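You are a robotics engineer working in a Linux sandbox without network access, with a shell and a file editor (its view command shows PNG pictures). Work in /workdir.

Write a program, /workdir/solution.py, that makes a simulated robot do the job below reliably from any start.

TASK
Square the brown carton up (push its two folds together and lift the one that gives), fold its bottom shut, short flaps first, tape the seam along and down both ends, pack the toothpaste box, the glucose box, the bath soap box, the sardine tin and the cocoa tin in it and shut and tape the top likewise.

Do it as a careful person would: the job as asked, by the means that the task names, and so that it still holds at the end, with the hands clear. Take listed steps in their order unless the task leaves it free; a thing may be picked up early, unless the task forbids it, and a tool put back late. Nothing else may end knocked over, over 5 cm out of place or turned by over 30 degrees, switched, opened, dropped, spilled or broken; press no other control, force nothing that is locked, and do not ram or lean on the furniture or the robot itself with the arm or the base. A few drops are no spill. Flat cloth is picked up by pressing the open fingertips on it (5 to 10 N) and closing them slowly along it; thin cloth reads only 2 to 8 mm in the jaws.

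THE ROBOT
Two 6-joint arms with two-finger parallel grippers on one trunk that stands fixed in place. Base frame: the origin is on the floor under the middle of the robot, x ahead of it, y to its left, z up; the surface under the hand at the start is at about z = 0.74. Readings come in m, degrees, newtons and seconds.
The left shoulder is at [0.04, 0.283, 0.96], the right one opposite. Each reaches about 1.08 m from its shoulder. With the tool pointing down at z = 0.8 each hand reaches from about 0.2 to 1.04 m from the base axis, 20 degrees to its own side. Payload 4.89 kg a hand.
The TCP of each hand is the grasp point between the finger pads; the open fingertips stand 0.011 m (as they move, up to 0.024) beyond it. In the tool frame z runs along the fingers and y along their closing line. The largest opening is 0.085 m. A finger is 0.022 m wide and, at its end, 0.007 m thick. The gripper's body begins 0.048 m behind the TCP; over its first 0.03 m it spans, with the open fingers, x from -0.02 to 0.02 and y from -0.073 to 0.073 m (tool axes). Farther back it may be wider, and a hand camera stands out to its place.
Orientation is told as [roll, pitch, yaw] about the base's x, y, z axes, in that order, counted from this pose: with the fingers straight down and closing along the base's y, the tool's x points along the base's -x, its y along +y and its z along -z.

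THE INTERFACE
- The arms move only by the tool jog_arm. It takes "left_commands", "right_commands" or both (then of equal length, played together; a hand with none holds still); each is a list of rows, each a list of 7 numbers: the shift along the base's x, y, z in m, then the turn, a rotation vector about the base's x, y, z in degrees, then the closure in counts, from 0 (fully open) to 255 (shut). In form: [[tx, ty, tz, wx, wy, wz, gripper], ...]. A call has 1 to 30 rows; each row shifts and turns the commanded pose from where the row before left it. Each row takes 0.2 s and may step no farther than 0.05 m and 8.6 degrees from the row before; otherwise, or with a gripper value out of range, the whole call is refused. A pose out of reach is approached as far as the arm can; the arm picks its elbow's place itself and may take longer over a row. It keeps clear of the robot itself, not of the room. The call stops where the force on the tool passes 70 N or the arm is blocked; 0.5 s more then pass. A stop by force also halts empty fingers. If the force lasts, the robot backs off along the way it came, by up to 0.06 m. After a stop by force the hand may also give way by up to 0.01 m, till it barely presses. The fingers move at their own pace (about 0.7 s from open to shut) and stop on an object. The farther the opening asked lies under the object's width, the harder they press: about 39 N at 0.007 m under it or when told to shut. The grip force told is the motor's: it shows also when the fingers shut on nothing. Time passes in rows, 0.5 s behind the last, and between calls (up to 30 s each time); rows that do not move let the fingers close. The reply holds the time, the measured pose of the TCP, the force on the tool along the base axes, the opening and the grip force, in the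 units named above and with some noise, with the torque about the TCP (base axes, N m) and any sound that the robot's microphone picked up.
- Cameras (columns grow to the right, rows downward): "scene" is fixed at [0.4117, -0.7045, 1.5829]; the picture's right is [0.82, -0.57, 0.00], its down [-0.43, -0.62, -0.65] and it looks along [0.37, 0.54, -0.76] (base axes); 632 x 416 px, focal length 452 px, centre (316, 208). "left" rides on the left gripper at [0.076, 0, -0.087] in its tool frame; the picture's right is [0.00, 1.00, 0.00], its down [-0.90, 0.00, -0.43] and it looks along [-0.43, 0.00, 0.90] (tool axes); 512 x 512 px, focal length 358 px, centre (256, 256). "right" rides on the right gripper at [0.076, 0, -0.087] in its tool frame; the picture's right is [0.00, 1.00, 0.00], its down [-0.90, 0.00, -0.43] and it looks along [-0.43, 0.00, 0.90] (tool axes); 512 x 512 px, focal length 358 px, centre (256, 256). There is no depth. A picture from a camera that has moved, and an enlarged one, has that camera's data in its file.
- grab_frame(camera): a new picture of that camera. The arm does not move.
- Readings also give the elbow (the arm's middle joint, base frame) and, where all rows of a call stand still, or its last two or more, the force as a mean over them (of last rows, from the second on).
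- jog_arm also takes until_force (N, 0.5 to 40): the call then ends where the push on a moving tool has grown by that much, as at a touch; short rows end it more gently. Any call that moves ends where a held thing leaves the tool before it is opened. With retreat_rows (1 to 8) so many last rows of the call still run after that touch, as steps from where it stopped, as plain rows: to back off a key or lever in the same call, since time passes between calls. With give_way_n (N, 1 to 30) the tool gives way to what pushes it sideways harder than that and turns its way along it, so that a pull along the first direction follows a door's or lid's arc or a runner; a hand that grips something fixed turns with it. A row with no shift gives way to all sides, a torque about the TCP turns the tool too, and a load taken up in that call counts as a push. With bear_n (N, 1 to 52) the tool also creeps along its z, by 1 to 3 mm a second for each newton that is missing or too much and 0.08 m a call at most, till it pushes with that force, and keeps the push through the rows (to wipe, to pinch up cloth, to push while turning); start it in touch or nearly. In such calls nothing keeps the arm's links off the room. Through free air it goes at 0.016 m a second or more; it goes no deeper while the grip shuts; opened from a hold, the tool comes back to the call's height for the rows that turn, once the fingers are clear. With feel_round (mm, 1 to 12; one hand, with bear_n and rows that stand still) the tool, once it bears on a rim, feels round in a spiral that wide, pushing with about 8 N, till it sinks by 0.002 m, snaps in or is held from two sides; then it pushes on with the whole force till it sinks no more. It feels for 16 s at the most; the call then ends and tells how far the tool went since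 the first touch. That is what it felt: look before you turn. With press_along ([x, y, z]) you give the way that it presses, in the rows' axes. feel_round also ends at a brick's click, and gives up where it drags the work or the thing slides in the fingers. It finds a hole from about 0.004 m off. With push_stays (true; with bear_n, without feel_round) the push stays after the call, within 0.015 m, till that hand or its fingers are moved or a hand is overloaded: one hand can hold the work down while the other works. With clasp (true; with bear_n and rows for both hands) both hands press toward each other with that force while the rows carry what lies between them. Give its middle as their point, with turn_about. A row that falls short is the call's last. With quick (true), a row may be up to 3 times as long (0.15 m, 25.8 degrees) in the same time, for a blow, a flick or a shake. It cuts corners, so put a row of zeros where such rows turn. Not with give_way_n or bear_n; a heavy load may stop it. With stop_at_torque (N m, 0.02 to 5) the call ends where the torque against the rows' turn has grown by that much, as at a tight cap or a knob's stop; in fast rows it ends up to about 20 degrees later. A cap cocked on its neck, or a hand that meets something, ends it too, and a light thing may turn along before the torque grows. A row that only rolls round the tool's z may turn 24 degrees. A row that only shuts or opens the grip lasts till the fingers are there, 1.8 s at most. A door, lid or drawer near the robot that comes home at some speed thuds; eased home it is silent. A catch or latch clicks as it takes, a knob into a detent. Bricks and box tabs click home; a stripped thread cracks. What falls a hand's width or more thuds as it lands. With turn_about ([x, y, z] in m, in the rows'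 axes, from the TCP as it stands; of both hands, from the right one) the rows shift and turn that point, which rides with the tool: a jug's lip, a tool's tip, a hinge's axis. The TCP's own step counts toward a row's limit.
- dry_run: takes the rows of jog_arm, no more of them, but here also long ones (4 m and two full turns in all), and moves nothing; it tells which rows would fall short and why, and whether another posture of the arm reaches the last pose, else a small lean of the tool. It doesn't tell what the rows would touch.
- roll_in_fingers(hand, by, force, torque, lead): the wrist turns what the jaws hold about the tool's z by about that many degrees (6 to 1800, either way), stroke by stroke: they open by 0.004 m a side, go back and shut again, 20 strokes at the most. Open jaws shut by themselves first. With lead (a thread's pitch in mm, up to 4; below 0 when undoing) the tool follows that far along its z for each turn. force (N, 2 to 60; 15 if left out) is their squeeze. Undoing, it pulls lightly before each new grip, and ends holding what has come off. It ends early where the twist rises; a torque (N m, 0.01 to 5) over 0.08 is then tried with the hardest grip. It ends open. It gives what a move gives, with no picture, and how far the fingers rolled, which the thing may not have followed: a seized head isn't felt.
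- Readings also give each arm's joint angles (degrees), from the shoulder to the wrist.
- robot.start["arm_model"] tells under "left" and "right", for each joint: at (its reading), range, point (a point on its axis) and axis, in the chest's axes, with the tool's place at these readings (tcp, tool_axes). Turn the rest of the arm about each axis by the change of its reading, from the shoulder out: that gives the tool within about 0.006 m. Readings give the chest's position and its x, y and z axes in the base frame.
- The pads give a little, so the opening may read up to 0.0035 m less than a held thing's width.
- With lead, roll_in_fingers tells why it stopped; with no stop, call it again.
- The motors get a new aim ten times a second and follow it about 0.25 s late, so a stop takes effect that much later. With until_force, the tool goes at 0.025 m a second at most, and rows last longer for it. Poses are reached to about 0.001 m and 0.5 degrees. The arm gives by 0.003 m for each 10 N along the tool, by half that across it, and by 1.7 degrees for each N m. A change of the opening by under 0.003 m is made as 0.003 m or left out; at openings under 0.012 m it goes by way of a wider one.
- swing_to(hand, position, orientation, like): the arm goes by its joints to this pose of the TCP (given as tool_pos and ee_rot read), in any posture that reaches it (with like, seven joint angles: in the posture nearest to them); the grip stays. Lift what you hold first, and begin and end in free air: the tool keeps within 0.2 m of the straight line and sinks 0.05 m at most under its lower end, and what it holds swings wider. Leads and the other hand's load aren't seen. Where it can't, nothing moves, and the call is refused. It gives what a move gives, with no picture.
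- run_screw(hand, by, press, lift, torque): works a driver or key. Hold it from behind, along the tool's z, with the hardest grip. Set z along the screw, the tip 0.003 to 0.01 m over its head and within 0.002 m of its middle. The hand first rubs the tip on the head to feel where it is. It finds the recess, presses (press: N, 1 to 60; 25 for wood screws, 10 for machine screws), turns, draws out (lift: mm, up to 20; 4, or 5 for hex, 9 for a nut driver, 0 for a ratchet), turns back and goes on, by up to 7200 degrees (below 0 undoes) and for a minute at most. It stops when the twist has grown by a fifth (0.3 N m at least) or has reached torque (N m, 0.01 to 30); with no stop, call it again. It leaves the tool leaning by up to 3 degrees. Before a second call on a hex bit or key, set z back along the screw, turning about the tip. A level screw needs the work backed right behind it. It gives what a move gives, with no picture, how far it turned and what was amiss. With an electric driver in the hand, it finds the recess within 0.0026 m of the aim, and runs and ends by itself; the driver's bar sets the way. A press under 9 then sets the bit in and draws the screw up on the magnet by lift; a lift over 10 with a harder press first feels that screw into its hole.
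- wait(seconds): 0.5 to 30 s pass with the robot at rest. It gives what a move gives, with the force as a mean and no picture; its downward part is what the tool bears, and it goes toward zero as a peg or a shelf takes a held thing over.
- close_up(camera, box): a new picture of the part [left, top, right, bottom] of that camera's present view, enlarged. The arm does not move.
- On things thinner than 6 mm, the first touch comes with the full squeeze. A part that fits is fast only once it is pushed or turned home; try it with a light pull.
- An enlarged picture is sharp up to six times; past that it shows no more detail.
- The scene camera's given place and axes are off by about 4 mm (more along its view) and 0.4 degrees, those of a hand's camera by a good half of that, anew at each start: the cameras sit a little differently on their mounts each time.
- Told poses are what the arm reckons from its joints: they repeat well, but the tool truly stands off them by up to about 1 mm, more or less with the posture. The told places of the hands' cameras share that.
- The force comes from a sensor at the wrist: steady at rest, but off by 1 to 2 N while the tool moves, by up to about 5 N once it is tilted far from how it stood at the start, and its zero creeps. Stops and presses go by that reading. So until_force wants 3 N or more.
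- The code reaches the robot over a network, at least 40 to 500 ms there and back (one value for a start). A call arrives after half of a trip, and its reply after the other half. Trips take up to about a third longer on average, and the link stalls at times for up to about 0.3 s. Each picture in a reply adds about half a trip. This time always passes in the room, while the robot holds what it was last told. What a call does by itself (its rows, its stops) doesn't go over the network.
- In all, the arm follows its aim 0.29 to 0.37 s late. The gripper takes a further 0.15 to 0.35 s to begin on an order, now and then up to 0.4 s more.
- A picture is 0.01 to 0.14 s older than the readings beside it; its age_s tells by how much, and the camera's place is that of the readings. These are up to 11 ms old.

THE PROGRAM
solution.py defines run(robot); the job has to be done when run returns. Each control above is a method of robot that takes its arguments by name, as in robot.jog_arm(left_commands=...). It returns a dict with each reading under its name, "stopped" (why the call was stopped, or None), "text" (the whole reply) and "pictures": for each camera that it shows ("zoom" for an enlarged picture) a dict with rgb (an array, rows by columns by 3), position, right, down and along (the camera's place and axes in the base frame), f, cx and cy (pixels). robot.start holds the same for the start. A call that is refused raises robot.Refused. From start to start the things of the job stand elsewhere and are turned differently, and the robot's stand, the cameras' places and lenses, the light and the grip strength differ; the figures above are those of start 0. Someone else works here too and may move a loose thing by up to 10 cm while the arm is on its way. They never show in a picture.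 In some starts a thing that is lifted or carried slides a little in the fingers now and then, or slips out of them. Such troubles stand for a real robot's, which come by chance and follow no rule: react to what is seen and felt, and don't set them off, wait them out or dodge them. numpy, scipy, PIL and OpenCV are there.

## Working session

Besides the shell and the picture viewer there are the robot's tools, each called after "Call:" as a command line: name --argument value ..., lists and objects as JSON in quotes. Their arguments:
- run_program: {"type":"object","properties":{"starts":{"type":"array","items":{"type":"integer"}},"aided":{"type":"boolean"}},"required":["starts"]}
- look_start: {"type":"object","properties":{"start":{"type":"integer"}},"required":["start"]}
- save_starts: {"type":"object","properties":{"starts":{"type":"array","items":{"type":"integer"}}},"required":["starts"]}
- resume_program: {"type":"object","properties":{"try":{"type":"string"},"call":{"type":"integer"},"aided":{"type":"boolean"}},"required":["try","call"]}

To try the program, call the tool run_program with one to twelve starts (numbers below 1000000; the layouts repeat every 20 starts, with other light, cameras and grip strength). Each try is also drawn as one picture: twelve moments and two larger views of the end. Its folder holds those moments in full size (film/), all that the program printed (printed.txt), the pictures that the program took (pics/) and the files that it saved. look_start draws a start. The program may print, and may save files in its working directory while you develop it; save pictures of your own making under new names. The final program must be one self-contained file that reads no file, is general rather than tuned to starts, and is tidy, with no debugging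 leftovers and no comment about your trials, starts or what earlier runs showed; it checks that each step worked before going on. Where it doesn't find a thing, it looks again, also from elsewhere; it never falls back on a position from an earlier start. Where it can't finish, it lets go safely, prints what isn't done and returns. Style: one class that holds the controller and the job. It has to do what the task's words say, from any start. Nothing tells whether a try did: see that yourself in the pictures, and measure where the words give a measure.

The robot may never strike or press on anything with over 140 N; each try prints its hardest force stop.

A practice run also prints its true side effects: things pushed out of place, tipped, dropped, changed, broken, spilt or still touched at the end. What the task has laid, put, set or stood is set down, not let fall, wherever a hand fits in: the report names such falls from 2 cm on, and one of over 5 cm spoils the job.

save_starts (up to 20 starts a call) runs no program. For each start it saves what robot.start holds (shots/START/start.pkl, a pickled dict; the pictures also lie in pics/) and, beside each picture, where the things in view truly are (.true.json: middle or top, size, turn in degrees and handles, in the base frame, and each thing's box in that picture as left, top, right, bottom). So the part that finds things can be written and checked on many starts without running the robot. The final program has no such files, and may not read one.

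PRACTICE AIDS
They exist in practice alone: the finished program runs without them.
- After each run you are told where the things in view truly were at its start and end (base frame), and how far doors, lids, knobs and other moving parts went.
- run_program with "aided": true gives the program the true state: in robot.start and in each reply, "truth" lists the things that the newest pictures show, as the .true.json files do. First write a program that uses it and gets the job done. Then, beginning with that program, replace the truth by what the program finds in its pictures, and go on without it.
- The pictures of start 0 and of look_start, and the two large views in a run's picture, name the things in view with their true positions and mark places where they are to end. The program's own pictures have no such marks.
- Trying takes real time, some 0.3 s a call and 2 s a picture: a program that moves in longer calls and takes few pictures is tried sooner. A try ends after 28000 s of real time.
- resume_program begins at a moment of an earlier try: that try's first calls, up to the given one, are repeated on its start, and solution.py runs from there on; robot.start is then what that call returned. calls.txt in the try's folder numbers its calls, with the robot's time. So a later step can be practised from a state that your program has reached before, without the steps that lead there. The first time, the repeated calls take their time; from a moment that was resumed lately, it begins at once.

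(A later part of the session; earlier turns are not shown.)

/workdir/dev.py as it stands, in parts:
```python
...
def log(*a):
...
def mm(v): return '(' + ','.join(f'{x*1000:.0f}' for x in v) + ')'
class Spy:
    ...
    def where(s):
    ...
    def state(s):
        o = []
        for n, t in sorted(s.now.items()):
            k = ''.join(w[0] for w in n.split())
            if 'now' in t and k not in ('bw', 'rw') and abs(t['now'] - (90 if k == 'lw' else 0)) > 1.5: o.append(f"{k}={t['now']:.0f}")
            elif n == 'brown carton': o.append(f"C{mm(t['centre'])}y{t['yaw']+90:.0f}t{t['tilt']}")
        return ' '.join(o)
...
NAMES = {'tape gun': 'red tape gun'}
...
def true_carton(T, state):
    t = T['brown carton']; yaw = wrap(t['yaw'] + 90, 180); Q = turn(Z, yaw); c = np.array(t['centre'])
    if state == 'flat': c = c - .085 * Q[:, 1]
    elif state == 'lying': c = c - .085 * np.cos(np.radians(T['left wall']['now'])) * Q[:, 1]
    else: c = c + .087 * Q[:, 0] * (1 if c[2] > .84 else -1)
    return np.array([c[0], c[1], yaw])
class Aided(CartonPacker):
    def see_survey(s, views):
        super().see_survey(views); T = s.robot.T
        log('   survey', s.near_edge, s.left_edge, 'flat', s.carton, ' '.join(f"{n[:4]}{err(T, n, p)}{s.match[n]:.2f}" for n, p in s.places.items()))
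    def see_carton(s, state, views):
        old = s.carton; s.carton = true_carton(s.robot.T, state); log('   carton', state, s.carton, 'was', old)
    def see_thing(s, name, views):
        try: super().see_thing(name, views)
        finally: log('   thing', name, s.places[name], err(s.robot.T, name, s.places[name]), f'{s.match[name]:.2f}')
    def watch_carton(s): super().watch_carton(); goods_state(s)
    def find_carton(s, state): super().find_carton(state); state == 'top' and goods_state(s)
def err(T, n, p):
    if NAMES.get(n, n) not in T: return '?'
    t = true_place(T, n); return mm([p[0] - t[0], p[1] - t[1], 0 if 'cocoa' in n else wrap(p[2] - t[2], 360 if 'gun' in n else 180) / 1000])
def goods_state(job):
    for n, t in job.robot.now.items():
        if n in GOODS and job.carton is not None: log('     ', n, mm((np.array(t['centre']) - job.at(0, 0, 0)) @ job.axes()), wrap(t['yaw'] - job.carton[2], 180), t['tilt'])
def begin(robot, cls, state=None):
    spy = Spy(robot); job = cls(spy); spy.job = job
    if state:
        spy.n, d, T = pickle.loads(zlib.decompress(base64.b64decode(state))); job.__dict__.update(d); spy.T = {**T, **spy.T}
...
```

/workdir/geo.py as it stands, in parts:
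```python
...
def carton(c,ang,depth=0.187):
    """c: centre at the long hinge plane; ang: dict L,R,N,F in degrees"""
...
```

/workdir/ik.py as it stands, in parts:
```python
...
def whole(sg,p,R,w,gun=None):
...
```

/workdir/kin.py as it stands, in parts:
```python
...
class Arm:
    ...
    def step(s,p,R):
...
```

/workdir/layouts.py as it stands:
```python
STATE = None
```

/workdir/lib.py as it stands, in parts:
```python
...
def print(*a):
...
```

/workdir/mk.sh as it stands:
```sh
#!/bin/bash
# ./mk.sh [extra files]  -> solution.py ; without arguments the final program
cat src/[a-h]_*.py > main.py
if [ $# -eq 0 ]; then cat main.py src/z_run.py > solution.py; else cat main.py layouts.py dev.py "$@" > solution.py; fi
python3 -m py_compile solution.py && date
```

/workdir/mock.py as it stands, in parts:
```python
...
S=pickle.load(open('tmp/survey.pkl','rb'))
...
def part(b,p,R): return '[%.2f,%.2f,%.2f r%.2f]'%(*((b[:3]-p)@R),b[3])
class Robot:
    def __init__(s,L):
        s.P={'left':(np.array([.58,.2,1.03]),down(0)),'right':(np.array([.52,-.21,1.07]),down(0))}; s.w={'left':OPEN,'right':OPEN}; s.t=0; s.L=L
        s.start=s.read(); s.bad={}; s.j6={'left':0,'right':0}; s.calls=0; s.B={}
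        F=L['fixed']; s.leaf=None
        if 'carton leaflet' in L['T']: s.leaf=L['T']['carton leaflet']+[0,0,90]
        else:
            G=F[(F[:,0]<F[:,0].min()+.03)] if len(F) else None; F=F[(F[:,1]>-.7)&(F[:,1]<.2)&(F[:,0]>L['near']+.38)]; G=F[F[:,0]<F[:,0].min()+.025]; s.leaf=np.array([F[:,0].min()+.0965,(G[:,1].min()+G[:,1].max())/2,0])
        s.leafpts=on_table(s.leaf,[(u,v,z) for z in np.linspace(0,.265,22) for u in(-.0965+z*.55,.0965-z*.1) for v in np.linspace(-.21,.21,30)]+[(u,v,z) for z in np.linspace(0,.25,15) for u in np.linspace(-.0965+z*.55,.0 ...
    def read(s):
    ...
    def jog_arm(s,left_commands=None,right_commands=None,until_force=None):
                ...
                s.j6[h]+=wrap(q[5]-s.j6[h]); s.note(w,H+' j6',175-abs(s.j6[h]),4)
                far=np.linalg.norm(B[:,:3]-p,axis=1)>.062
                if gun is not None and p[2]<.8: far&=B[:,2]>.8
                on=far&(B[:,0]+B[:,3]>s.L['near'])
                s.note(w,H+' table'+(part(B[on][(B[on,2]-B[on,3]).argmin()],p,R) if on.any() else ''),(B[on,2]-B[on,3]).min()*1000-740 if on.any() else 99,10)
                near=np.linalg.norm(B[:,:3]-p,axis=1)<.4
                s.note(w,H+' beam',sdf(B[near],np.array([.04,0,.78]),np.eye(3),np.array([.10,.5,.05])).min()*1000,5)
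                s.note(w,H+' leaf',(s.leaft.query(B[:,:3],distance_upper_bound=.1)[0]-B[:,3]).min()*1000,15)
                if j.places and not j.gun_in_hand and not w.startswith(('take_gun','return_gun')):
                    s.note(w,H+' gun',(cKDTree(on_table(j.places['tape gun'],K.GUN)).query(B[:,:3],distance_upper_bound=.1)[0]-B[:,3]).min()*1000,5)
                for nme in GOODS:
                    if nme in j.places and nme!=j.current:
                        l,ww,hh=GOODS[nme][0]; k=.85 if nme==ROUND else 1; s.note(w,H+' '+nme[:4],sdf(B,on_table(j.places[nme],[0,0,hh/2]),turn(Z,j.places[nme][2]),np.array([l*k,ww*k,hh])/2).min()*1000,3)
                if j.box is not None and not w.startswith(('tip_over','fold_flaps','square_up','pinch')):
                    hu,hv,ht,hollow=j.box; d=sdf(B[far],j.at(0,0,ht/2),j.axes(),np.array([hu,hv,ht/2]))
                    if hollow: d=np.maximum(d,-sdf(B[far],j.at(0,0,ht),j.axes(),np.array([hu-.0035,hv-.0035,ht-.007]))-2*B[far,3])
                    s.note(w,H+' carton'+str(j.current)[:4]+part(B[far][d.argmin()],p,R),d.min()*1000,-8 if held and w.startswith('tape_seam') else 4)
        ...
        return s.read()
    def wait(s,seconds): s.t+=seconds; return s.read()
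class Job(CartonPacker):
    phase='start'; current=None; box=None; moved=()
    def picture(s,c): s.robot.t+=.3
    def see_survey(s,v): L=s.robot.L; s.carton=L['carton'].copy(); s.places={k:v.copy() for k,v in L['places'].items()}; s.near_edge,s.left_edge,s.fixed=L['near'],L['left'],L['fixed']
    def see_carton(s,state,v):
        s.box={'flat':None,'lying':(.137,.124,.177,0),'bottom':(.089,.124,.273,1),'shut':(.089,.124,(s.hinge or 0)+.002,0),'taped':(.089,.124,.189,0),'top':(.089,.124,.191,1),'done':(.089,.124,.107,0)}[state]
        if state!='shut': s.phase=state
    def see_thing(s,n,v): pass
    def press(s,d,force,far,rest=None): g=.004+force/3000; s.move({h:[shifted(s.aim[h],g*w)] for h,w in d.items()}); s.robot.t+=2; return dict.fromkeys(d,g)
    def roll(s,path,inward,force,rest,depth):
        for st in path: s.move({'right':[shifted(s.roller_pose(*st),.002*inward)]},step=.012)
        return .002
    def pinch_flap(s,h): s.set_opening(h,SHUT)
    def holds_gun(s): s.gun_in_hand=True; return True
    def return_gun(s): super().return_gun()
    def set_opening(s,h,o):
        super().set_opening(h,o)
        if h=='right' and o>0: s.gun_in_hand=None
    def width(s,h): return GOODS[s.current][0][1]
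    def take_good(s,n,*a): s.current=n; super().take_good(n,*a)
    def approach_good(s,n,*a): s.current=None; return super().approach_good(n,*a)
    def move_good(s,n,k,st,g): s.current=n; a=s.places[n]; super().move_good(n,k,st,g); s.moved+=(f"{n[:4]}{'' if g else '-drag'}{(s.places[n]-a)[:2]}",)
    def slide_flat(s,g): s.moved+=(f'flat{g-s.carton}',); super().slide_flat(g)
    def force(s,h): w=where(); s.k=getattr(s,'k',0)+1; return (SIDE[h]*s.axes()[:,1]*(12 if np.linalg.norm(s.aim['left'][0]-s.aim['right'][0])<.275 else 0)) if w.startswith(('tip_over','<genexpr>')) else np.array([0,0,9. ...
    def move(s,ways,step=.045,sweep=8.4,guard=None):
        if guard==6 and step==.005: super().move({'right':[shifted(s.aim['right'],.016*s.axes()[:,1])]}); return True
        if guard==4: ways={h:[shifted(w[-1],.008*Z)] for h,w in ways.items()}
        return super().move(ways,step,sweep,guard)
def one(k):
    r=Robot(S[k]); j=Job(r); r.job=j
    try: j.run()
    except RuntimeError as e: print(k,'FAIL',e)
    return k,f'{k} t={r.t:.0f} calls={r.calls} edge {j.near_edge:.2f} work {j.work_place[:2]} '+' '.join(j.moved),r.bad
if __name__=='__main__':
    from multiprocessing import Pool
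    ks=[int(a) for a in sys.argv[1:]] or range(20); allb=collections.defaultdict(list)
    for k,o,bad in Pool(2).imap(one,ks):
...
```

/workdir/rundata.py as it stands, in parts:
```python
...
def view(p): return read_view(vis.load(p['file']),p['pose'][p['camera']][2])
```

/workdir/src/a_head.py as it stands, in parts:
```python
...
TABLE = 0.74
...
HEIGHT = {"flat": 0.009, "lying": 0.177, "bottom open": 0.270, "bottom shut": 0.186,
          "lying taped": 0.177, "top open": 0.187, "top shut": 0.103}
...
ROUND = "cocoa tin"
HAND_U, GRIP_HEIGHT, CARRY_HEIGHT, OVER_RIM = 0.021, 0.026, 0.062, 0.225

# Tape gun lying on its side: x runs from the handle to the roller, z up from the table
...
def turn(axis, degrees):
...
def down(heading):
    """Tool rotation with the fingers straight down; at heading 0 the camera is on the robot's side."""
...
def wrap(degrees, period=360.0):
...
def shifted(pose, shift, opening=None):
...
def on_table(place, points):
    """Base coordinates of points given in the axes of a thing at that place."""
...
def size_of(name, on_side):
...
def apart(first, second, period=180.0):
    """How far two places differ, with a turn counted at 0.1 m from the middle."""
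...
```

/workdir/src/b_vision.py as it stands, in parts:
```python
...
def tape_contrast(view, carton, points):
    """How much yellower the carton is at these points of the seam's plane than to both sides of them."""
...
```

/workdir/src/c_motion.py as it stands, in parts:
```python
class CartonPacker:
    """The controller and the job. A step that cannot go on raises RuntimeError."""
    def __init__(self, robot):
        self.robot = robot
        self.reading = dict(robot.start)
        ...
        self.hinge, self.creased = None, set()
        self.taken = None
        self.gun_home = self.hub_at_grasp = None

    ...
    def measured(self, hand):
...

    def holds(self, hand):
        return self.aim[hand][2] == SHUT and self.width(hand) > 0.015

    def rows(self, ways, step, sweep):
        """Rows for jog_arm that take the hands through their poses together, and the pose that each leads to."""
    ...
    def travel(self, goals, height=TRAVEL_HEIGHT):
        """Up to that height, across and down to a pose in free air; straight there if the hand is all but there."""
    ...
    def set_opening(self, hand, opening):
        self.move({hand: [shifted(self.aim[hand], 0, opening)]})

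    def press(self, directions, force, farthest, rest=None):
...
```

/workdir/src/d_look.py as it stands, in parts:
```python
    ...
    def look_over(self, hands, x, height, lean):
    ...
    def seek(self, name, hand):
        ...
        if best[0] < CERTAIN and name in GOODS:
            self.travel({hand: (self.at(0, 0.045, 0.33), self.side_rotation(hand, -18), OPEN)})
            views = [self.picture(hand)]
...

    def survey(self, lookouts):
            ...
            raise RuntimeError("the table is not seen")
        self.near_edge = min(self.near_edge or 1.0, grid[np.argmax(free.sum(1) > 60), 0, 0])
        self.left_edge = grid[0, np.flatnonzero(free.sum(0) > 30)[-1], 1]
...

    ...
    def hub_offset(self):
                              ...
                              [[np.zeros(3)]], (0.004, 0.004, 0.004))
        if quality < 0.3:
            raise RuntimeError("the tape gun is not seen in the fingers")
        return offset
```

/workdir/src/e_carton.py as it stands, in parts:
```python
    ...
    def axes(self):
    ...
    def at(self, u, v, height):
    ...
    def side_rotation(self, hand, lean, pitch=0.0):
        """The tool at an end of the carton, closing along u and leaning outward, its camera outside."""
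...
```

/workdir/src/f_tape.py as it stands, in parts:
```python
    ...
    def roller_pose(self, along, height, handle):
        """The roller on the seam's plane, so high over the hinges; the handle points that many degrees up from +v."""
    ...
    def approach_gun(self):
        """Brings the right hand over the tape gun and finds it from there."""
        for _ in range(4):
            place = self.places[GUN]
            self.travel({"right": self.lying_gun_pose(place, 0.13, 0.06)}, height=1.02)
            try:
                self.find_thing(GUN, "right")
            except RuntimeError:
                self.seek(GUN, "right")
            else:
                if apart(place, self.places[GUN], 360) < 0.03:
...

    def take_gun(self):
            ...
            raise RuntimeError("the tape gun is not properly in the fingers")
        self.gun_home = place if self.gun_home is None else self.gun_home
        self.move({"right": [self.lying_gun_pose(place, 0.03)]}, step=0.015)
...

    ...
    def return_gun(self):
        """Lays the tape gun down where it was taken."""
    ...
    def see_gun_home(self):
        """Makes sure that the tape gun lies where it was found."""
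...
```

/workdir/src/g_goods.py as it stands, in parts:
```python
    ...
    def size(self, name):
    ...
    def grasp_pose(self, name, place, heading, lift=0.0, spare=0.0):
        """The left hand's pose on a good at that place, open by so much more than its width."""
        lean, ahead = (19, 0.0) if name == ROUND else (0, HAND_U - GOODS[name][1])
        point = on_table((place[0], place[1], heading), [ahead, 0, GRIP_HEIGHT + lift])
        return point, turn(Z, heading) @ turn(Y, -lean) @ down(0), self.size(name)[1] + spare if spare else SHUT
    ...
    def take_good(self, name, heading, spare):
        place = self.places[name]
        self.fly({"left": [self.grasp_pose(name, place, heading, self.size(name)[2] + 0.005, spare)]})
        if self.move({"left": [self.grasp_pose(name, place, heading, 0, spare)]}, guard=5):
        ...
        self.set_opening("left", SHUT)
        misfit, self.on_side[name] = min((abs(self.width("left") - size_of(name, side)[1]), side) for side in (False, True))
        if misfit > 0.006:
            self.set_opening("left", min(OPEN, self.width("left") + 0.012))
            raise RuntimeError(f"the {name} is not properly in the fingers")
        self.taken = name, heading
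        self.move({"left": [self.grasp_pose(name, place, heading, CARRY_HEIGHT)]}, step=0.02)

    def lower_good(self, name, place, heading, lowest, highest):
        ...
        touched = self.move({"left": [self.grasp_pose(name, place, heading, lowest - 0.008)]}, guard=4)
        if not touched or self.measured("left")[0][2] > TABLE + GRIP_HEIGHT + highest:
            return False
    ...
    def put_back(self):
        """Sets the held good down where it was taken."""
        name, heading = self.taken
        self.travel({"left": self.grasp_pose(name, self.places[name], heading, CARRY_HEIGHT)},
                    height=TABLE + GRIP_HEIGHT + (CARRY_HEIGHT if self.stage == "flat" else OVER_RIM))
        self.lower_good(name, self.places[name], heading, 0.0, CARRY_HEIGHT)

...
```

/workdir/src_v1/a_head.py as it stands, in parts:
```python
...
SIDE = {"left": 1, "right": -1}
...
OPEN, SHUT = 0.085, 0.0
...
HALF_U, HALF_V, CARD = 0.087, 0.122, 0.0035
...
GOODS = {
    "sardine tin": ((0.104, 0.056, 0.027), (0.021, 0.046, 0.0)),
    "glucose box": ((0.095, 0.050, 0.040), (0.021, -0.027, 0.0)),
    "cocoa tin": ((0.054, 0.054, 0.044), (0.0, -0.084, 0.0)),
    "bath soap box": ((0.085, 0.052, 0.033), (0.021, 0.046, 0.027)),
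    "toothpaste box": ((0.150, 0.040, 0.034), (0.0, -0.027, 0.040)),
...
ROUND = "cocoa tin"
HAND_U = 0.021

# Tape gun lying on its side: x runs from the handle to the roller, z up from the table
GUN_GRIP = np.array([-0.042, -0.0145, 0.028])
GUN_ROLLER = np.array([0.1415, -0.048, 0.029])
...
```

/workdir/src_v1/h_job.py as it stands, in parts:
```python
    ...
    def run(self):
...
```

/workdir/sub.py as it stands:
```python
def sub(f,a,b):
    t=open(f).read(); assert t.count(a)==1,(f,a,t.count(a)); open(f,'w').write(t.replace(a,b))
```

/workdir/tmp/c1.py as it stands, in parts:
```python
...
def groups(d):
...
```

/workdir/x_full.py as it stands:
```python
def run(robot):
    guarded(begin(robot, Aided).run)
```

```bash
        self.carton = before if apart(before, self.carton) < 0.008 else self.carton
        heading = self.carton[2] - 90 * (name == ROUND)
        for v in GOODS[name][2]:
            place = self.at(GOODS[name][1], v, 0)
            self.fly({"left": [self.grasp_pose(name, place, heading, OVER_RIM)]})
            done = self.lower_good(name, place, heading, FLOOR, CEILING - self.size(name)[2])
            if done:
                del self.places[name]
            self.fly({"left": [self.grasp_pose(name, place, heading, OVER_RIM, 0.008 * done)]}, step=0.03)
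            if done:
                return
        raise RuntimeError(f"the {name} does not go into the carton")

    # ---------------------------------------------------------------- making room

    def choose_work_place(self):
        """Where the carton is to stand: in reach of both hands, clear of the gun and with few goods in the way."""
        gun = self.outline(GUN)

        def cost(place):
            lacks = (self.near_edge + 0.135 - place[0], 0.56 - place[0], reach("left", place) - 0.82,
                     0.02 - room(gun, place, 0.16, 0.19), 0.02 - room(self.fixed, place, 0.14, 0.13))
            crowd = sum(room(self.outline(name), place, 0.16, 0.19) < 0 for name in GOODS)
            return 100 * sum(max(0.0, lack) for lack in lacks) + crowd + 2 * apart(place, np.array([0.58, -0.25, WORK_YAW]))

        return min((np.array([x, y, WORK_YAW]) for x in np.arange(0.5, 0.76, 0.01) for y in np.arange(-0.4, 0.0, 0.01)), key=cost)

    @staticmethod
    def squaring_zones(start, goal):
        """Rectangles that the flat carton sweeps on its way to a place, and that the fingers need there."""
        swept = [(place, FLAT_U + 0.004, FLAT_V + 0.004) for place in np.linspace(start, goal, 4)[1:]]
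        return swept + [(goal, FLAT_U + 0.004, FLAT_V + 0.014), (goal, 0.04, FLAT_V + 0.038)]

    def choose_squaring_place(self, in_the_way):
        """Where to square the carton up; it stays where it lies if it can."""
        start, gun = self.carton, self.outline(GUN)
        goods = [self.outline(name) for name in GOODS if name not in in_the_way]
        kept = np.vstack([gun, self.fixed])

        def cost(place):
            zones = self.squaring_zones(start, place)
            corners = on_table(place, [[-0.06, -FLAT_V, 0], [-0.06, FLAT_V, 0]])
            lacks = (self.near_edge + 0.02 - corners[:, 0].min(), 0.5 - place[0],
                     reach("left", on_table(place, [0, FLAT_V - 0.03, 0])) - 0.85,
                     reach("right", on_table(place, [0, -FLAT_V, 0])) - 0.82,
                     0.04 - room(self.fixed, place, FLAT_U, HALF_V), *(-room(kept, *zone) for zone in zones))
            crowd = sum(any(room(points, *zone) < 0 for zone in zones) for points in goods)
            return 100 * sum(max(0.0, lack) for lack in lacks) + crowd + 0.5 * (apart(place, start) > 0) + 3 * apart(place, start)

        steps = np.arange(-8, 9) * 0.02
        return min((np.array([start[0] + dx, start[1] + dy, yaw]) for yaw in (start[2], start[2] / 2, 0.0)
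                    for dx in steps for dy in steps), key=cost)

    def make_room(self):
        """Moves the goods that are in the carton's way, then the flat carton to where the hands have room."""
        self.work_place = self.choose_work_place()
        zones = [(self.work_place, 0.16, 0.19)]

        def in_the_way():
            return [name for name in GOODS if any(room(self.outline(name), *zone) < 0 for zone in zones)]

        def confirm_carton():
            expected = self.carton
            self.find_carton("flat")
            if apart(expected, self.carton) > 0.03:
                raise RuntimeError("the carton is not where it should be")

        goal = self.choose_squaring_place(in_the_way())
        zones += self.squaring_zones(self.carton, goal)
        for _ in range(2 * len(GOODS)):
            if not in_the_way():
                break
            name = max(in_the_way(), key=lambda n: (bool(self.choose_grasp(n, self.places[n])), self.places[n][1]))
            self.move_good(name, zones, self.approach_good(name))
        if apart(self.carton, goal) > 0.004:
            confirm_carton()
            self.slide_flat(goal)
        confirm_carton()
EOF
cat > src/h_job.py <<'EOF'

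    # ---------------------------------------------------------------- the job

    def let_go(self, hands):
        """Sets down what these hands hold, loosens their fingers and draws them back and up."""
        self.move({hand: [self.aim[hand]] * 3 for hand in hands})
        if "right" in hands and self.holds("right"):
            self.return_gun()
        if "left" in hands and self.holds("left"):
            self.put_back()
        loose = {hand: shifted(self.aim[hand], 0, min(OPEN, self.width(hand) + 0.012)) for hand in hands}
        self.move({hand: [pose] for hand, pose in loose.items()})
        self.fly({hand: [backed(pose, 0.04), shifted(backed(pose, 0.04), Z * np.clip(1.0 - pose[0][2], 0.0, 0.2))]
                  for hand, pose in loose.items()}, step=0.03)

    def succeeds(self, step, *arguments, hands=tuple(SIDE)):
        """Runs a step; after a mishap the hands let go, so that it can be tried again."""
        try:
            step(*arguments)
        except RuntimeError as mishap:
            print(f"Mishap: {mishap}")
            self.let_go(hands)
            return False
        return True

    def square_carton(self):
        for attempt in range(6):
            lookouts = LOOKOUTS[:2] if attempt % 2 == 0 else LOOKOUTS
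            if self.succeeds(self.survey, lookouts) and self.succeeds(self.make_room):
                self.succeeds(self.square_up)
                self.find_carton("lying", "flat")
                if self.stage == "lying":
                    return
        raise RuntimeError("the carton is still flat")

    def turn_carton(self, *stages):
        """Tips the carton over to each of these stages in turn."""
        for stage in stages:
            before = self.stage
            for _ in range(3):
                self.succeeds(self.tip_over, stage)
                self.find_carton(stage, before)
                if self.stage == stage:
                    break
            else:
                raise RuntimeError("the carton does not turn over")

    def pack(self, name):
        for _ in range(5):
            if not self.succeeds(self.put_in, name, hands=["left"]) and name in self.places:
                self.seek(name, "left")
            if name not in self.places:
                return
        raise RuntimeError(f"the {name} is still outside")

    def fold_and_tape(self, end):
        self.fold_flaps()
        self.watch_carton(end + " shut", 0.18, self.hinge + 0.11)
        if not any(self.succeeds(self.ready_gun, hands=["right"]) for _ in range(4)):
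            raise RuntimeError("the tape gun does not stay in the fingers")
        self.tape_seam()
        self.return_gun()

    def seal(self, end):
        self.hinge, self.creased = HINGE[end], set()
        if end == "top":
            self.find_carton("top open")
        for _ in range(3):
            self.succeeds(self.fold_and_tape, end)
            self.see_gun_home()
            views = self.find_carton(end + " shut", end + " open")
            if self.stage == end + " shut" and self.taped(views):
                return
        raise RuntimeError(f"the {end} shows no tape along its seam and down both ends")

    def run(self):
        steps = [("square the carton up", self.square_carton),
                 ("turn its bottom up", self.turn_carton, "bottom open"),
                 ("shut and tape the bottom", self.seal, "bottom"),
                 ("stand it upright", self.turn_carton, "lying taped", "top open"),
                 *((f"pack the {name}", self.pack, name) for name in GOODS),
                 ("shut and tape the top", self.seal, "top")]
        try:
            while steps:
                _, step, *arguments = steps[0]
                step(*arguments)
                steps.pop(0)
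            print("The carton is packed and taped.")
        except (RuntimeError, self.robot.Refused) as reason:
            print(f"Giving up: {reason}. Not done: {', '.join(step[0] for step in steps)}.")
            with contextlib.suppress(RuntimeError, self.robot.Refused):
                self.let_go(tuple(SIDE))
        with contextlib.suppress(RuntimeError, self.robot.Refused):
            self.park(*SIDE)
EOF
sed -n 90,140p mock.py; head -c 300 src/e_carton.py; tail -c 200 src/b_vision.py | cat -A | tail -4; head -3 src/c_motion.py src/f_tape.py; tail -3 src/a_head.py
```

```text
        if guard==6 and step==.005: super().move({'right':[shifted(s.aim['right'],.016*s.axes()[:,1])]}); return True
        if guard==4: ways={h:[shifted(w[-1],.008*Z)] for h,w in ways.items()}
        return super().move(ways,step,sweep,guard)
def one(k):
    r=Robot(S[k]); j=Job(r); r.job=j
    try: j.run()
    except RuntimeError as e: print(k,'FAIL',e)
    return k,f'{k} t={r.t:.0f} calls={r.calls} edge {j.near_edge:.2f} work {j.work_place[:2]} '+' '.join(j.moved),r.bad
if __name__=='__main__':
    from multiprocessing import Pool
    ks=[int(a) for a in sys.argv[1:]] or range(20); allb=collections.defaultdict(list)
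    for k,o,bad in Pool(2).imap(one,ks):
        print(o,flush=True)
        for key,v in bad.items(): allb[key].append((round(v),k))
    for key,v in sorted(allb.items(),key=lambda x:(x[0][0],int(x[0][1].split(':')[1]))): v.sort(); print(*key,len(v),' '.join(f'{a}@{k}' for a,k in v[:5]))

    # ---------------------------------------------------------------- squaring and turning the carton

    def axes(self):
        return turn(Z, self.carton[2])

    def at(self, u, v, height):
        return on_table(self.carton, [u, v, height])

    def side_rotation(self, hand, lean, pitch=0.0               for u in (0.011, 0.045))$
    return np.mean(on, axis=0) - np.mean(off, axis=0)$
$
$
==> src/c_motion.py <==
class CartonPacker:
    """The controller and the job. A step that cannot go on raises RuntimeError."""


==> src/f_tape.py <==
    # ---------------------------------------------------------------- taping

    @staticmethod
    return np.hypot(*(first[:2] - second[:2])) + 0.1 * abs(np.radians(wrap(first[2] - second[2], period)))
```

```bash
cd /workdir && python3 - <<'EOF'
from sub import sub
f='src/c_motion.py'
sub(f,'self.taken = None','self.taken = {}')
sub(f,'''    def holds(self, hand):
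        return self.aim[hand][2] == SHUT and self.width(hand) > 0.015

''','')
sub(f,'''        self.move({hand: [shifted(self.aim[hand], 0, opening)]})
''','''        self.taken.pop(hand, None)
        self.move({hand: [shifted(self.aim[hand], 0, opening)]})
''')
f='src/d_look.py'
sub(f,'self.travel({hand: (self.at(0, 0.045, 0.33), self.side_rotation(hand, -18), OPEN)})','self.travel({hand: (self.at(0.02, 0.03, 0.28), down(self.carton[2]), OPEN)}, height=1.02)')
sub(f,'min(self.near_edge or 1.0, grid[np.argmax(free.sum(1) > 60), 0, 0])','grid[np.argmax(free.sum(1) > 60), 0, 0]')
sub(f,'''        if quality < 0.3:
            raise RuntimeError("the tape gun is not seen in the fingers")
        return offset
''','''        return offset if quality > 0.3 else np.ones(3)
''')
f='src/f_tape.py'
sub(f,'''        self.gun_home = place if''','''        self.taken["right"] = GUN
        self.gun_home = place if''')
sub(f,'''        for _ in range(4):
            self.approach_gun()
            if self.gun_home is None or apart(self.places[GUN], self.gun_home, 360) < 0.03:
                self.gun_home = None
                return
            if self.succeeds(self.take_gun, hands=["right"]):
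                self.succeeds(self.return_gun, hands=["right"])
        raise''','''        for _ in range(4):
            self.approach_gun()
            if apart(self.places[GUN], self.gun_home, 360) < 0.03:
                self.gun_home = None
                return
            if self.succeeds(self.take_gun, hands=["right"]):
                self.succeeds(self.return_gun, hands=["right"])
        raise''')
f='src/g_goods.py'
sub(f,'''        misfit, self.on_side[name] = min((abs(self.width("left") - size_of(name, side)[1]), side) for side in (False, True))
        if misfit > 0.006:
            self.set_opening("left", min(OPEN, self.width("left") + 0.012))
            raise RuntimeError(f"the {name} is not properly in the fingers")
        self.taken = name, heading
''','''        fitting = [on_side for on_side in (self.on_side[name], not self.on_side[name])
                   if abs(self.width("left") - size_of(name, on_side)[1]) < 0.0045]
        if not fitting:
            raise RuntimeError(f"the {name} is not properly in the fingers")
        self.on_side[name], self.taken["left"] = fitting[0], (name, heading)
''')
sub(f,'name, heading = self.taken\n','name, heading = self.taken["left"]\n')
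f='src/h_job.py'
sub(f,'''        self.move({hand: [self.aim[hand]] * 3 for hand in hands})
        if "right" in hands and self.holds("right"):
            self.return_gun()
        if "left" in hands and self.holds("left"):
            self.put_back()
''','''        for _ in range(3):
            self.move({hand: [self.aim[hand]] * 3 for hand in hands})
            self.taken = {hand: thing for hand, thing in self.taken.items() if self.width(hand) > 0.015}
            if not self.taken:
                break
            with contextlib.suppress(RuntimeError):
                (self.return_gun if "right" in self.taken else self.put_back)()
        else:
            raise RuntimeError("what is in the fingers cannot be set down")
''')
sub(f,'''            self.see_gun_home()
''','''            if self.gun_home is not None:
                self.see_gun_home()
''')
f='src/f_tape.py'
t=open(f).read(); open(f,'w').write('\n'+t.lstrip('\n'))
for f in 'c_motion d_look e_carton f_tape g_goods h_job'.split():
    t=open(f'src/{f}.py').read(); open(f'src/{f}.py','w').write(t.rstrip('\n')+'\n')
t=open('dev.py').read()
i=t.index('class Aided'); j=t.index('def err(')
t=t[:i]+'''class Aided(CartonPacker):
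    def see_carton(s, views, stages):
        q = super().see_carton(views, stages); e = ''
        try:
            tr = true_carton(s.robot.now, s.stage); e = mm([*((s.carton - tr)[:2] @ turn(Z, tr[2])[:2, :2]), wrap(s.carton[2] - tr[2], 180) / 1000])
        except Exception: pass
        log('   carton', s.stage, s.carton, f'q{q:.2f}', e); return q
    def sighting(s, name, views, where, base=0.0):
        r = super().sighting(name, views, where, base); log('   thing', name, r[1], 'SIDE' if r[2] else '', f'q{r[0]:.2f}', err(s.robot.T, name, r[1]), where.__name__[:2]); return r
    def hub_offset(s):
        r = super().hub_offset(); log('   hub', np.round(r * 1000, 1)); return r
    def taped(s, views):
        seam = np.array([(0, v, s.hinge) for v in np.linspace(-0.11, 0.11, 12)])
        log('   tape', np.max([tape_contrast(view, s.carton, seam) for view in views], axis=0).round(2), *[tape_contrast(view, s.carton, np.array([(0, side * HALF_V, s.hinge - z) for z in (0.012, 0.025, 0.038, .05)])).round(2) for view, side in zip(views, SIDE.values())])
        return super().taped(views)
    def let_go(s, hands):
        log('   MISHAP', repr(sys.exc_info()[1])[:150]); super().let_go(hands)
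    def find_carton(s, *stages):
        r = super().find_carton(*stages); stages == ('top open',) and goods_state(s); return r
'''+t[j:]
t=t.replace("elif state == 'lying':","elif state.startswith('lying'):").replace("T['left wall']['now']","T.get('left wall', {}).get('now', 90)")
t=t.replace("if NAMES.get(n, n) not in T: return '?'","if 'centre' not in T.get(NAMES.get(n, n), {}): return '?'")
t=t.replace("if n in GOODS and job.carton is not None:","if n in GOODS and 'centre' in t:")
t=t.replace("elif n == 'brown carton':","elif n == 'brown carton' and 'centre' in t:")
open('dev.py','w').write(t)

t=open('mock.py').read()
i=t.index('class Job(');j=t.index('def one(')
t=t[:i]+'''class Job(CartonPacker):
    phase='start'; current=None; box=None; moved=(); gun_in_hand=None
    def picture(s,c): s.robot.t+=.3
    def survey(s,lookouts):
        for l in lookouts: s.look_over(SIDE,*l)
        L=s.robot.L; s.carton=L['carton'].copy(); s.places={k:v.copy() for k,v in L['places'].items()}; s.near_edge,s.left_edge,s.fixed=L['near'],L['left'],L['fixed']
    def see_carton(s,v,stages):
        s.stage=state=stages[0]
        s.box=None if state=='flat' else (.137,.124,.177,0) if 'lying' in state else (.089,.124,HEIGHT[state]+.003,'open' in state)
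        s.phase=state; return 1
    def sighting(s,n,v,w,base=0): return 1,s.places[n],False
    def hub_offset(s): s.gun_in_hand=True; return np.zeros(3)
    def taped(s,v): return True
    def succeeds(s,step,*a,hands=None): step(*a); return True
    def press(s,d,force,far,rest=None):
        g=.004+force/3000 if force!=16 else 0; s.move({h:[shifted(s.aim[h],g*w)] for h,w in d.items()}); s.robot.t+=2; return dict.fromkeys(d,g)
    def roll(s,path,inward,force,rest,depth):
        for st in path: s.move({'right':[shifted(s.roller_pose(*st),.002*inward)]},step=.012)
        return .003
    def pinch_flap(s,h): s.set_opening(h,SHUT); s.creased.add(h)
    def set_opening(s,h,o):
        super().set_opening(h,o)
        if h=='right' and o>0: s.gun_in_hand=None
    def width(s,h): return .022 if h=='right' else GOODS[s.current][0][1] if s.current else .085
    def take_good(s,n,*a): s.current=n; super().take_good(n,*a)
    def approach_good(s,n,*a): s.current=None; return super().approach_good(n,*a)
    def lifting_place(s,n,h): r=super().lifting_place(n,h); s.lifts=getattr(s,'lifts','')+f' {apart(r,s.places[n])*100:.0f}'; return r
    def lower_good(s,n,p,h,lo,hi): return super().lower_good(n,p,h,lo+(lo>0)*{'bath':.027,'toot':.04}.get(n[:4],0),hi)
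    def move_good(s,n,k,g): s.current=n; a=s.places[n]; super().move_good(n,k,g); s.moved+=(f"{n[:4]}{'' if g else '-drag'}{(s.places[n]-a)[:2]}",)
    def slide_flat(s,g): s.moved+=(f'flat{g-s.carton}',); super().slide_flat(g)
    def force(s,h): w=where(); s.k=getattr(s,'k',0)+1; return (SIDE[h]*s.axes()[:,1]*(12 if np.linalg.norm(s.aim['left'][0]-s.aim['right'][0])<.275 else 0)) if w.startswith(('tip_over','<genexpr>')) else np.array([0,0,9. if s.aim['right'][0][2]<.888 else 0])
    def move(s,ways,step=.045,sweep=8.4,guard=None):
        if guard==6 and step==.005: super().move({'right':[shifted(s.aim['right'],.016*s.axes()[:,1])]}); return True
        if guard==4: ways={h:[shifted(w[-1],.008*Z)] for h,w in ways.items()}
        return super().move(ways,step,sweep,guard) or guard==4
'''+t[j:]
t=t.replace("+' '.join(j.moved),r.bad","+' '.join(j.moved)+' lifts'+getattr(j,'lifts',''),r.bad").replace("if j.places and not j.gun_in_hand","if j.places and not j.gun_in_hand")
t=t.replace("('tip_over','fold_flaps','square_up','pinch')","('tip_over','fold_','square_up','pinch')")
open('mock.py','w').write(t)
EOF
./mk.sh x_full.py && OMP_NUM_THREADS=1 timeout 550 python3 mock.py 2>&1 | grep -v "^The carton is packed" | cut -c1-200
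```

```text
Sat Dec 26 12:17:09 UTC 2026
multiprocessing.pool.RemoteTraceback: 
"""
Traceback (most recent call last):
  File "/workdir/mock.py", line 102, in one
    try: j.run()
         ~~~~~^^
  File "/workdir/main.py", line 1286, in run
    with contextlib.suppress(RuntimeError, self.robot.Refused):
                                           ^^^^^^^^^^^^^^^^^^
AttributeError: 'Robot' object has no attribute 'Refused'
"""

The above exception was the direct cause of the following exception:

Traceback (most recent call last):
  File "/workdir/mock.py", line 108, in <module>
    for k,o,bad in Pool(2).imap(one,ks):
                   ~~~~~~~~~~~~^^^^^^^^
AttributeError: 'Robot' object has no attribute 'Refused'
```

```bash
cd /workdir && sed -i 's/^class Robot:/class Robot:\n    Refused=KeyError/' mock.py && python3 - <<'EOF'
t=open('mock.py').read()
if 'class Job(' in t: print('ok')
EOF
OMP_NUM_THREADS=1 timeout 550 python3 mock.py 2>&1 | grep -v "^The carton is packed" | cut -c1-200
```

```text
ok
0 t=619 calls=267 edge 0.51 work [ 0.65 -0.14] bath[0.03 0.04] coco[0.145 0.23 ] flat[-0.04   0.04   4.288] sard-drag[-0.106  0.075] lifts 6 23 0 4 11
1 t=586 calls=250 edge 0.46 work [ 0.59 -0.2 ] flat[-0.02 -0.02  0.  ] gluc-drag[-0.044  0.026] lifts 3 8 7 10 2
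2 t=601 calls=265 edge 0.36 work [ 0.56 -0.23] coco[-0.005  0.083] bath[0.037 0.208] gluc[0.032 0.045] lifts 9 4 2 2 2
3 t=587 calls=262 edge 0.36 work [ 0.56 -0.23] gluc[0.028 0.057] bath[-0.07   0.023] flat[-0.04  0.04  0.  ] lifts 4 2 4 13 2
4 t=561 calls=244 edge 0.36 work [ 0.56 -0.23] flat[-0.02  0.    0.  ] lifts 1 0 8 9 0
5 t=550 calls=238 edge 0.46 work [ 0.6  -0.19]  lifts 6 10 3 1 3
6 t=568 calls=244 edge 0.46 work [ 0.6  -0.19] toot-drag[-0.081  0.024] lifts 22 0 15 2 4
7 t=579 calls=252 edge 0.41 work [ 0.56 -0.23] gluc[-0.     0.077] bath-drag[-0.066  0.014] lifts 4 6 13 12 3
8 t=589 calls=258 edge 0.51 work [ 0.64 -0.15] bath[-0.091  0.241] flat[-0.04  0.02  0.  ] toot-drag[-0.041  0.037] lifts 3 5 0 14 4
9 t=546 calls=238 edge 0.46 work [ 0.59 -0.2 ]  lifts 5 3 5 7 13
10 t=550 calls=238 edge 0.37 work [ 0.56 -0.23]  lifts 1 7 17 6 2
11 t=581 calls=256 edge 0.51 work [ 0.64 -0.15] gluc[0.022 0.268] coco[0.173 0.03 ] lifts 13 0 3 0 5
12 t=562 calls=243 edge 0.46 work [ 0.59 -0.21] toot-drag[-0.008  0.012] lifts 4 3 13 5 2
13 t=560 calls=239 edge 0.42 work [ 0.56 -0.23]  lifts 6 0 18 5 6
14 t=546 calls=238 edge 0.41 work [ 0.56 -0.23]  lifts 2 3 22 4 5
15 t=626 calls=276 edge 0.46 work [ 0.6  -0.19] sard[-0.009  0.036] gluc[0.045 0.032] coco[0.116 0.148] flat[-0.02   0.02   8.466] toot-drag[-0.1    0.061] lifts 15 2 14 3 8
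16 t=554 calls=238 edge 0.36 work [ 0.56 -0.23]  lifts 1 1 7 11 0
17 t=570 calls=244 edge 0.36 work [ 0.56 -0.23] flat[ 0.   -0.04  0.  ] lifts 0 9 11 12 0
18 t=607 calls=263 edge 0.46 work [ 0.6  -0.19] coco[0.007 0.266] gluc-drag[0.029 0.035] flat[-0.04   0.02  12.458] toot-drag[-0.084  0.046] lifts 6 4 6 3 4
19 t=550 calls=239 edge 0.36 work [ 0.56 -0.23]  lifts 5 0 13 6 2
flat square_up:638 R gun 2 3@8 4@3
flat swing:662 L coco 1 2@16
top open approach_good:1038 L reach 1 4@14
top open lower_good:1062 L cartoncoco[0.10,-0.07,-0.24 r0.04] 3 -2@8 -2@11 -1@0
top open lower_good:1062 L cartoncoco[0.11,-0.06,-0.24 r0.04] 3 -4@12 -3@1 -3@9
top open lower_good:1062 L cartoncoco[0.11,-0.05,-0.24 r0.04] 10 -4@2 -4@3 -4@4 -4@7 -4@10
top open lower_good:1062 L cartoncoco[0.10,-0.06,-0.24 r0.04] 4 -3@5 -3@6 -3@15 -3@18
top open lower_good:1065 L cartoncoco[0.10,-0.07,-0.24 r0.04] 3 -2@8 -2@11 -1@0
top open lower_good:1065 L cartoncoco[0.11,-0.06,-0.24 r0.04] 3 -4@12 -3@1 -3@9
top open lower_good:1065 L cartoncoco[0.11,-0.05,-0.24 r0.04] 10 -4@2 -4@3 -4@4 -4@7 -4@10
top open lower_good:1065 L cartoncoco[0.10,-0.06,-0.24 r0.04] 4 -3@5 -3@6 -3@15 -3@18
```

```bash
cd /workdir && python3 - <<'EOF'
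from sub import sub
sub('src/a_head.py','''HAND_U, GRIP_HEIGHT, CARRY_HEIGHT, OVER_RIM = 0.021, 0.026, 0.062, 0.225
''','''HAND_U = 0.021
# Heights of a good's underside while it is carried
CARRY_HEIGHT, OVER_RIM = 0.062, 0.222
''')
f='src/g_goods.py'
sub(f,'''        lean, ahead = (19, 0.0) if name == ROUND else (0, HAND_U - GOODS[name][1])
        point = on_table((place[0], place[1], heading), [ahead, 0, GRIP_HEIGHT + lift])''','''        lean, ahead, height = (19, 0.0, 0.04) if name == ROUND else (0, HAND_U - GOODS[name][1], 0.026)
        point = on_table((place[0], place[1], heading), [ahead, 0, height + lift])''')
sub(f,'self.measured("left")[0][2] > TABLE + GRIP_HEIGHT + highest:','self.measured("left")[0][2] > self.grasp_pose(name, place, heading, highest)[0][2]:')
sub(f,'''        self.travel({"left": self.grasp_pose(name, self.places[name], heading, CARRY_HEIGHT)},
                    height=TABLE + GRIP_HEIGHT + (CARRY_HEIGHT if self.stage == "flat" else OVER_RIM))
''','''        over = self.grasp_pose(name, self.places[name], heading, CARRY_HEIGHT)
        self.travel({"left": over}, height=over[0][2] + (0 if self.stage == "flat" else OVER_RIM - CARRY_HEIGHT))
''')
sub(f,'heading, self.size(name)[2] + 0.005, spare)','heading, self.size(name)[2], spare)')
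EOF
./mk.sh x_full.py && OMP_NUM_THREADS=1 timeout 550 python3 mock.py 2>&1 | grep -v "^The carton is packed\|^[0-9]" | cut -c1-200
cat > tmp/c5.py <<'EOF'
# offline check of the real see_carton / taped / sighting code on saved pictures
import sys; sys.path.insert(0,'.'); sys.path.insert(0,'tmp')
from c1 import *
M={'flat':'flat','lying':'lying','bottom':'bottom open','taped':'bottom shut','top':'top open','done':'top shut','watch':'top open'}
for d in '022_start0 022_start14'.split():
    j=CartonPacker.__new__(CartonPacker); j.near_edge,j.left_edge=.40,.39
    for state,G in groups(d):
        if state=='watch': continue
        V=[view(p) for p in G]; j.hinge=G[0]['hinge']; st=M.get(state) or ('bottom shut' if j.hinge>.15 else 'top shut')
        j.carton=np.array(G[0]['carton']); t=time.process_time(); q=j.see_carton(V,[st]); a=j.carton.copy(); t=time.process_time()-t
        j.carton=a+[.06,-.07,20]; q2=j.see_carton(V,[st]); e=j.carton-a; o=[]
        for other in HEIGHT:
            j.carton=a.copy(); o.append(j.see_carton(V,[other]))
        j.carton=a
        print(d,st,'q %.2f t %.1f'%(q,t),'moved hint q %.2f'%q2,e*[1000,1000,1],'others',' '.join('%.2f'%x for x in o),j.taped(V) if state in('taped','done') else '')
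EOF
OMP_NUM_THREADS=1 python3 tmp/c5.py
```

```text
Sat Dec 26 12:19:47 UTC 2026
flat square_up:640 R gun 2 3@8 4@3
flat swing:664 L coco 1 2@16
top open approach_good:1040 L reach 1 4@14
022_start0 flat q 0.89 t 0.1 moved hint q 0.89 [ 0. -0.  0.] others 0.89 0.13 0.09 0.14 0.18 0.14 0.33 
022_start0 flat q 0.90 t 0.1 moved hint q 0.90 [-0.  0. -0.] others 0.90 0.13 0.14 0.19 0.14 0.17 0.37 
022_start0 lying q 0.96 t 0.1 moved hint q 0.96 [-0. -0. -0.] others 0.26 0.96 0.25 0.33 0.41 0.35 0.21 
022_start0 bottom open q 0.90 t 0.2 moved hint q 0.90 [-0.   0.1 -0. ] others 0.11 0.28 0.90 0.51 0.28 0.51 0.47 
022_start0 bottom shut q 0.99 t 0.1 moved hint q 0.99 [-0. -0.  0.] others 0.13 0.56 0.67 0.99 0.71 0.98 0.39 
022_start0 bottom shut q 0.93 t 0.1 moved hint q 0.93 [-0. -0.  0.] others 0.11 0.11 0.58 0.93 0.53 0.93 0.37 True
022_start0 top open q 0.93 t 0.1 moved hint q 0.93 [-0.  0.  0.] others 0.11 0.18 0.57 0.94 0.48 0.93 0.44 
022_start0 top open q 0.94 t 0.1 moved hint q 0.94 [-0.   0.1  0. ] others 0.08 0.18 0.57 0.93 0.50 0.94 0.47 
022_start0 top shut q 1.00 t 0.1 moved hint q 1.00 [-0.  0.  0.] others 0.55 0.34 0.47 0.58 0.33 0.64 1.00 
022_start0 top shut q 0.98 t 0.1 moved hint q 0.98 [ 0.  0. -0.] others 0.18 0.20 0.77 0.56 0.36 0.58 0.97 True
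022_start14 flat q 0.96 t 0.2 moved hint q 0.96 [-0. -0. -0.] others 0.96 0.12 0.10 0.15 0.15 0.15 0.37 
022_start14 lying q 0.98 t 0.1 moved hint q 0.98 [0. 0. 0.] others 0.25 0.98 0.28 0.18 0.41 0.19 0.24 
022_start14 bottom open q 0.88 t 0.1 moved hint q 0.88 [ 0.  0. -0.] others 0.12 0.28 0.88 0.49 0.30 0.48 0.45 
022_start14 bottom shut q 0.99 t 0.1 moved hint q 0.99 [-0.  0.  0.] others 0.20 0.35 0.63 0.99 0.61 0.99 0.39 
022_start14 bottom shut q 0.95 t 0.1 moved hint q 0.95 [ 0. -0.  0.] others 0.14 0.29 0.57 0.95 0.59 0.97 0.38 True
022_start14 top open q 0.96 t 0.1 moved hint q 0.96 [-0.   0.1 -0. ] others 0.10 0.31 0.56 0.95 0.59 0.96 0.49 
```

```bash
cd /workdir && cat > mock2.py <<'EOF'
# fault injection: a stop at call k; looks for python errors and clearance problems in the recovery paths
from mock import *
import traceback,io,contextlib
class R2(Robot):
    fault=None; fast=True; lost=False
    def jog_arm(s,left_commands=None,right_commands=None,until_force=None):
        C={h:c for h,c in(('left',left_commands),('right',right_commands)) if c}
        hit=s.calls+1==s.fault
        if hit: s.at=where(); C={h:c[:max(1,len(c)//2)] for h,c in C.items()}
        if s.fault<=s.calls+1<s.fault+45: r=Robot.jog_arm(s,C.get('left'),C.get('right'),until_force)
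        else:
            s.calls+=1; s.B={}
            for h,c in C.items():
                for x in np.array(c): s.P[h]=(s.P[h][0]+x[:3],turn(x[3:6],1)@s.P[h][1]); s.w[h]=float(np.interp(x[6],[0,140,200,255],[OPEN,.038,.02,0]))
            s.j6={h:K.whole(SIDE[h],*s.P[h],0,None)[0][5] for h in SIDE} if s.calls+1==s.fault else s.j6
            r=s.read()
        if hit:
            r['stopped']=f'stopped in row {len(next(iter(C.values())))}: blocked'; s.lost=bool(s.job.taken) and s.fault%2==0
            if s.lost: s.job.gun_in_hand=None
        return r
class J2(Job):
    succeeds=CartonPacker.succeeds
    def width(s,h): return 0 if s.robot.lost else super().width(h) if s.aim[h][2]==SHUT else s.aim[h][2]
    def let_go(s,h): s.bad=s.robot.at; super().let_go(h); s.robot.lost=False
    def see_carton(s,v,stages):
        if getattr(s,'bad','').startswith(('square_up','swing','tip_over')) and len(stages)>1 and not (s.stage==stages[0]) : stages=stages[1:]
        elif getattr(s,'bad','').startswith(('fold_','pinch','tape_seam','corner')) and len(stages)>1: s.untaped=True; stages=stages[1:] if 'left' not in s.creased else stages
        if len(stages)>=1: s.bad=''
        return super().see_carton(v,stages)
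    def taped(s,v): r=not getattr(s,'untaped',False); s.untaped=False; return r
def one2(a):
    k,f=a; r=R2(S[k]); r.fault=f; j=J2(r); r.job=j; o=io.StringIO()
    try:
        with contextlib.redirect_stdout(o): j.run()
    except Exception: return a,'?',traceback.format_exc()[-400:],{}
    return a,getattr(r,'at','-')+(' lost' if f%2==0 else ''),'' if 'packed and taped' in o.getvalue() else o.getvalue(),r.bad
if __name__=='__main__':
    from multiprocessing import Pool
    for a,at,o,bad in Pool(2).imap(one2,[(int(sys.argv[1]),f) for f in range(*map(int,sys.argv[2:5]))]):
        if o or bad: print(a,at,o.replace('\n',' | ')[:400],[(k[1],k[2],round(v)) for k,v in sorted(bad.items(),key=lambda x:x[1])[:3]],flush=True)
EOF
OMP_NUM_THREADS=1 timeout 570 python3 mock2.py 7 1 255 3 2>&1 | cut -c1-330
```

```text
(7, 28) find_carton:575 lost Giving up: stopped in row 4: blocked. Not done: square the carton up, turn its bottom up, shut and tape the bottom, stand it upright, pack the sardine tin, pack the glucose box, pack the cocoa tin, pack the bath soap box, pack the toothpaste box, shut and tape the top. |  []
(7, 40) fold_three_flaps:771 lost  [('let_go:1206', 'L cartongluc[-0.00,0.05,-0.05 r0.00]', -2), ('let_go:1207', 'L cartongluc[-0.00,0.06,-0.03 r0.00]', -2), ('let_go:1197', 'L cartongluc[-0.01,-0.01,-0.06 r0.00]', -1)]
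(7, 55) fold_flaps:800  [('let_go:1206', 'L cartongluc[-0.01,-0.06,-0.02 r0.00]', -1)]
(7, 73) tape_seam:928  [('let_go:1197', 'R cartongluc[0.18,0.04,0.06 r0.00]', 1)]
(7, 79) tape_seam:933  [('let_go:1197', 'R cartongluc[0.17,0.04,0.10 r0.00]', -2)]
(7, 85) tape_seam:935  [('let_go:1197', 'R cartongluc[0.17,0.04,0.10 r0.00]', -2)]
(7, 91) tape_seam:942  [('return_gun:875', 'R cartongluc[0.18,0.04,0.06 r0.00]', -5), ('let_go:1197', 'R cartongluc[0.17,0.03,0.09 r0.00]', -2), ('return_gun:875', 'R cartongluc[0.17,0.04,0.09 r0.00]', 2)]
(7, 100) return_gun:877 lost  [('let_go:1206', 'R gun', 1), ('let_go:1197', 'R gun', 1), ('let_go:1207', 'R gun', 1)]
(7, 103) approach_gun:822 Giving up: stopped in row 1: blocked. Not done: shut and tape the bottom, stand it upright, pack the sardine tin, pack the glucose box, pack the cocoa tin, pack the bath soap box, pack the toothpaste box, shut and tape the top. |  []
(7, 121) find_carton:575 Giving up: stopped in row 4: blocked. Not done: stand it upright, pack the sardine tin, pack the glucose box, pack the cocoa tin, pack the bath soap box, pack the toothpaste box, shut and tape the top. |  []
(7, 184) fold_three_flaps:767 lost  [('let_go:1206', 'R cartontoot[-0.01,-0.06,-0.03 r0.00]', 0), ('let_go:1206', 'L cartontoot[-0.01,-0.06,-0.03 r0.00]', 0), ('let_go:1197', 'L cartontoot[-0.01,0.05,-0.03 r0.00]', 2)]
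(7, 190) fold_three_flaps:777 lost  [('let_go:1206', 'L cartontoot[-0.01,-0.05,-0.03 r0.00]', 4)]
(7, 193) fold_flaps:788  [('let_go:1206', 'L cartontoot[-0.01,-0.05,-0.03 r0.00]', 4)]
(7, 199) fold_flaps:798  [('let_go:1206', 'L cartontoot[-0.01,-0.06,-0.03 r0.00]', -1)]
(7, 208) take_gun:838 lost  [('let_go:1197', 'R gun', 1)]
(7, 217) tape_seam:926  [('let_go:1197', 'R cartontoot[0.17,0.04,0.09 r0.00]', -2), ('return_gun:875', 'R cartontoot[0.17,0.03,0.10 r0.00]', 4)]
(7, 223) tape_seam:933  [('let_go:1197', 'R cartontoot[0.17,0.04,0.10 r0.00]', -2)]
(7, 229) tape_seam:935  [('let_go:1197', 'R cartontoot[0.17,0.04,0.10 r0.00]', -2)]
(7, 235) tape_seam:940  [('return_gun:875', 'R cartontoot[0.18,0.04,0.06 r0.00]', -5), ('let_go:1197', 'R cartontoot[0.17,0.03,0.10 r0.00]', -4), ('return_gun:875', 'R cartontoot[0.19,0.03,0.06 r0.00]', 4)]
(7, 238) tape_seam:942 lost  [('let_go:1207', 'R beam', -13)]
(7, 250) find_carton:575 lost Giving up: stopped in row 15: blocked. Not done: shut and tape the top. |  []
```

```bash
cd /workdir
./mk.sh x_full.py
```

```text
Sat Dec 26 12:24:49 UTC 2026
```

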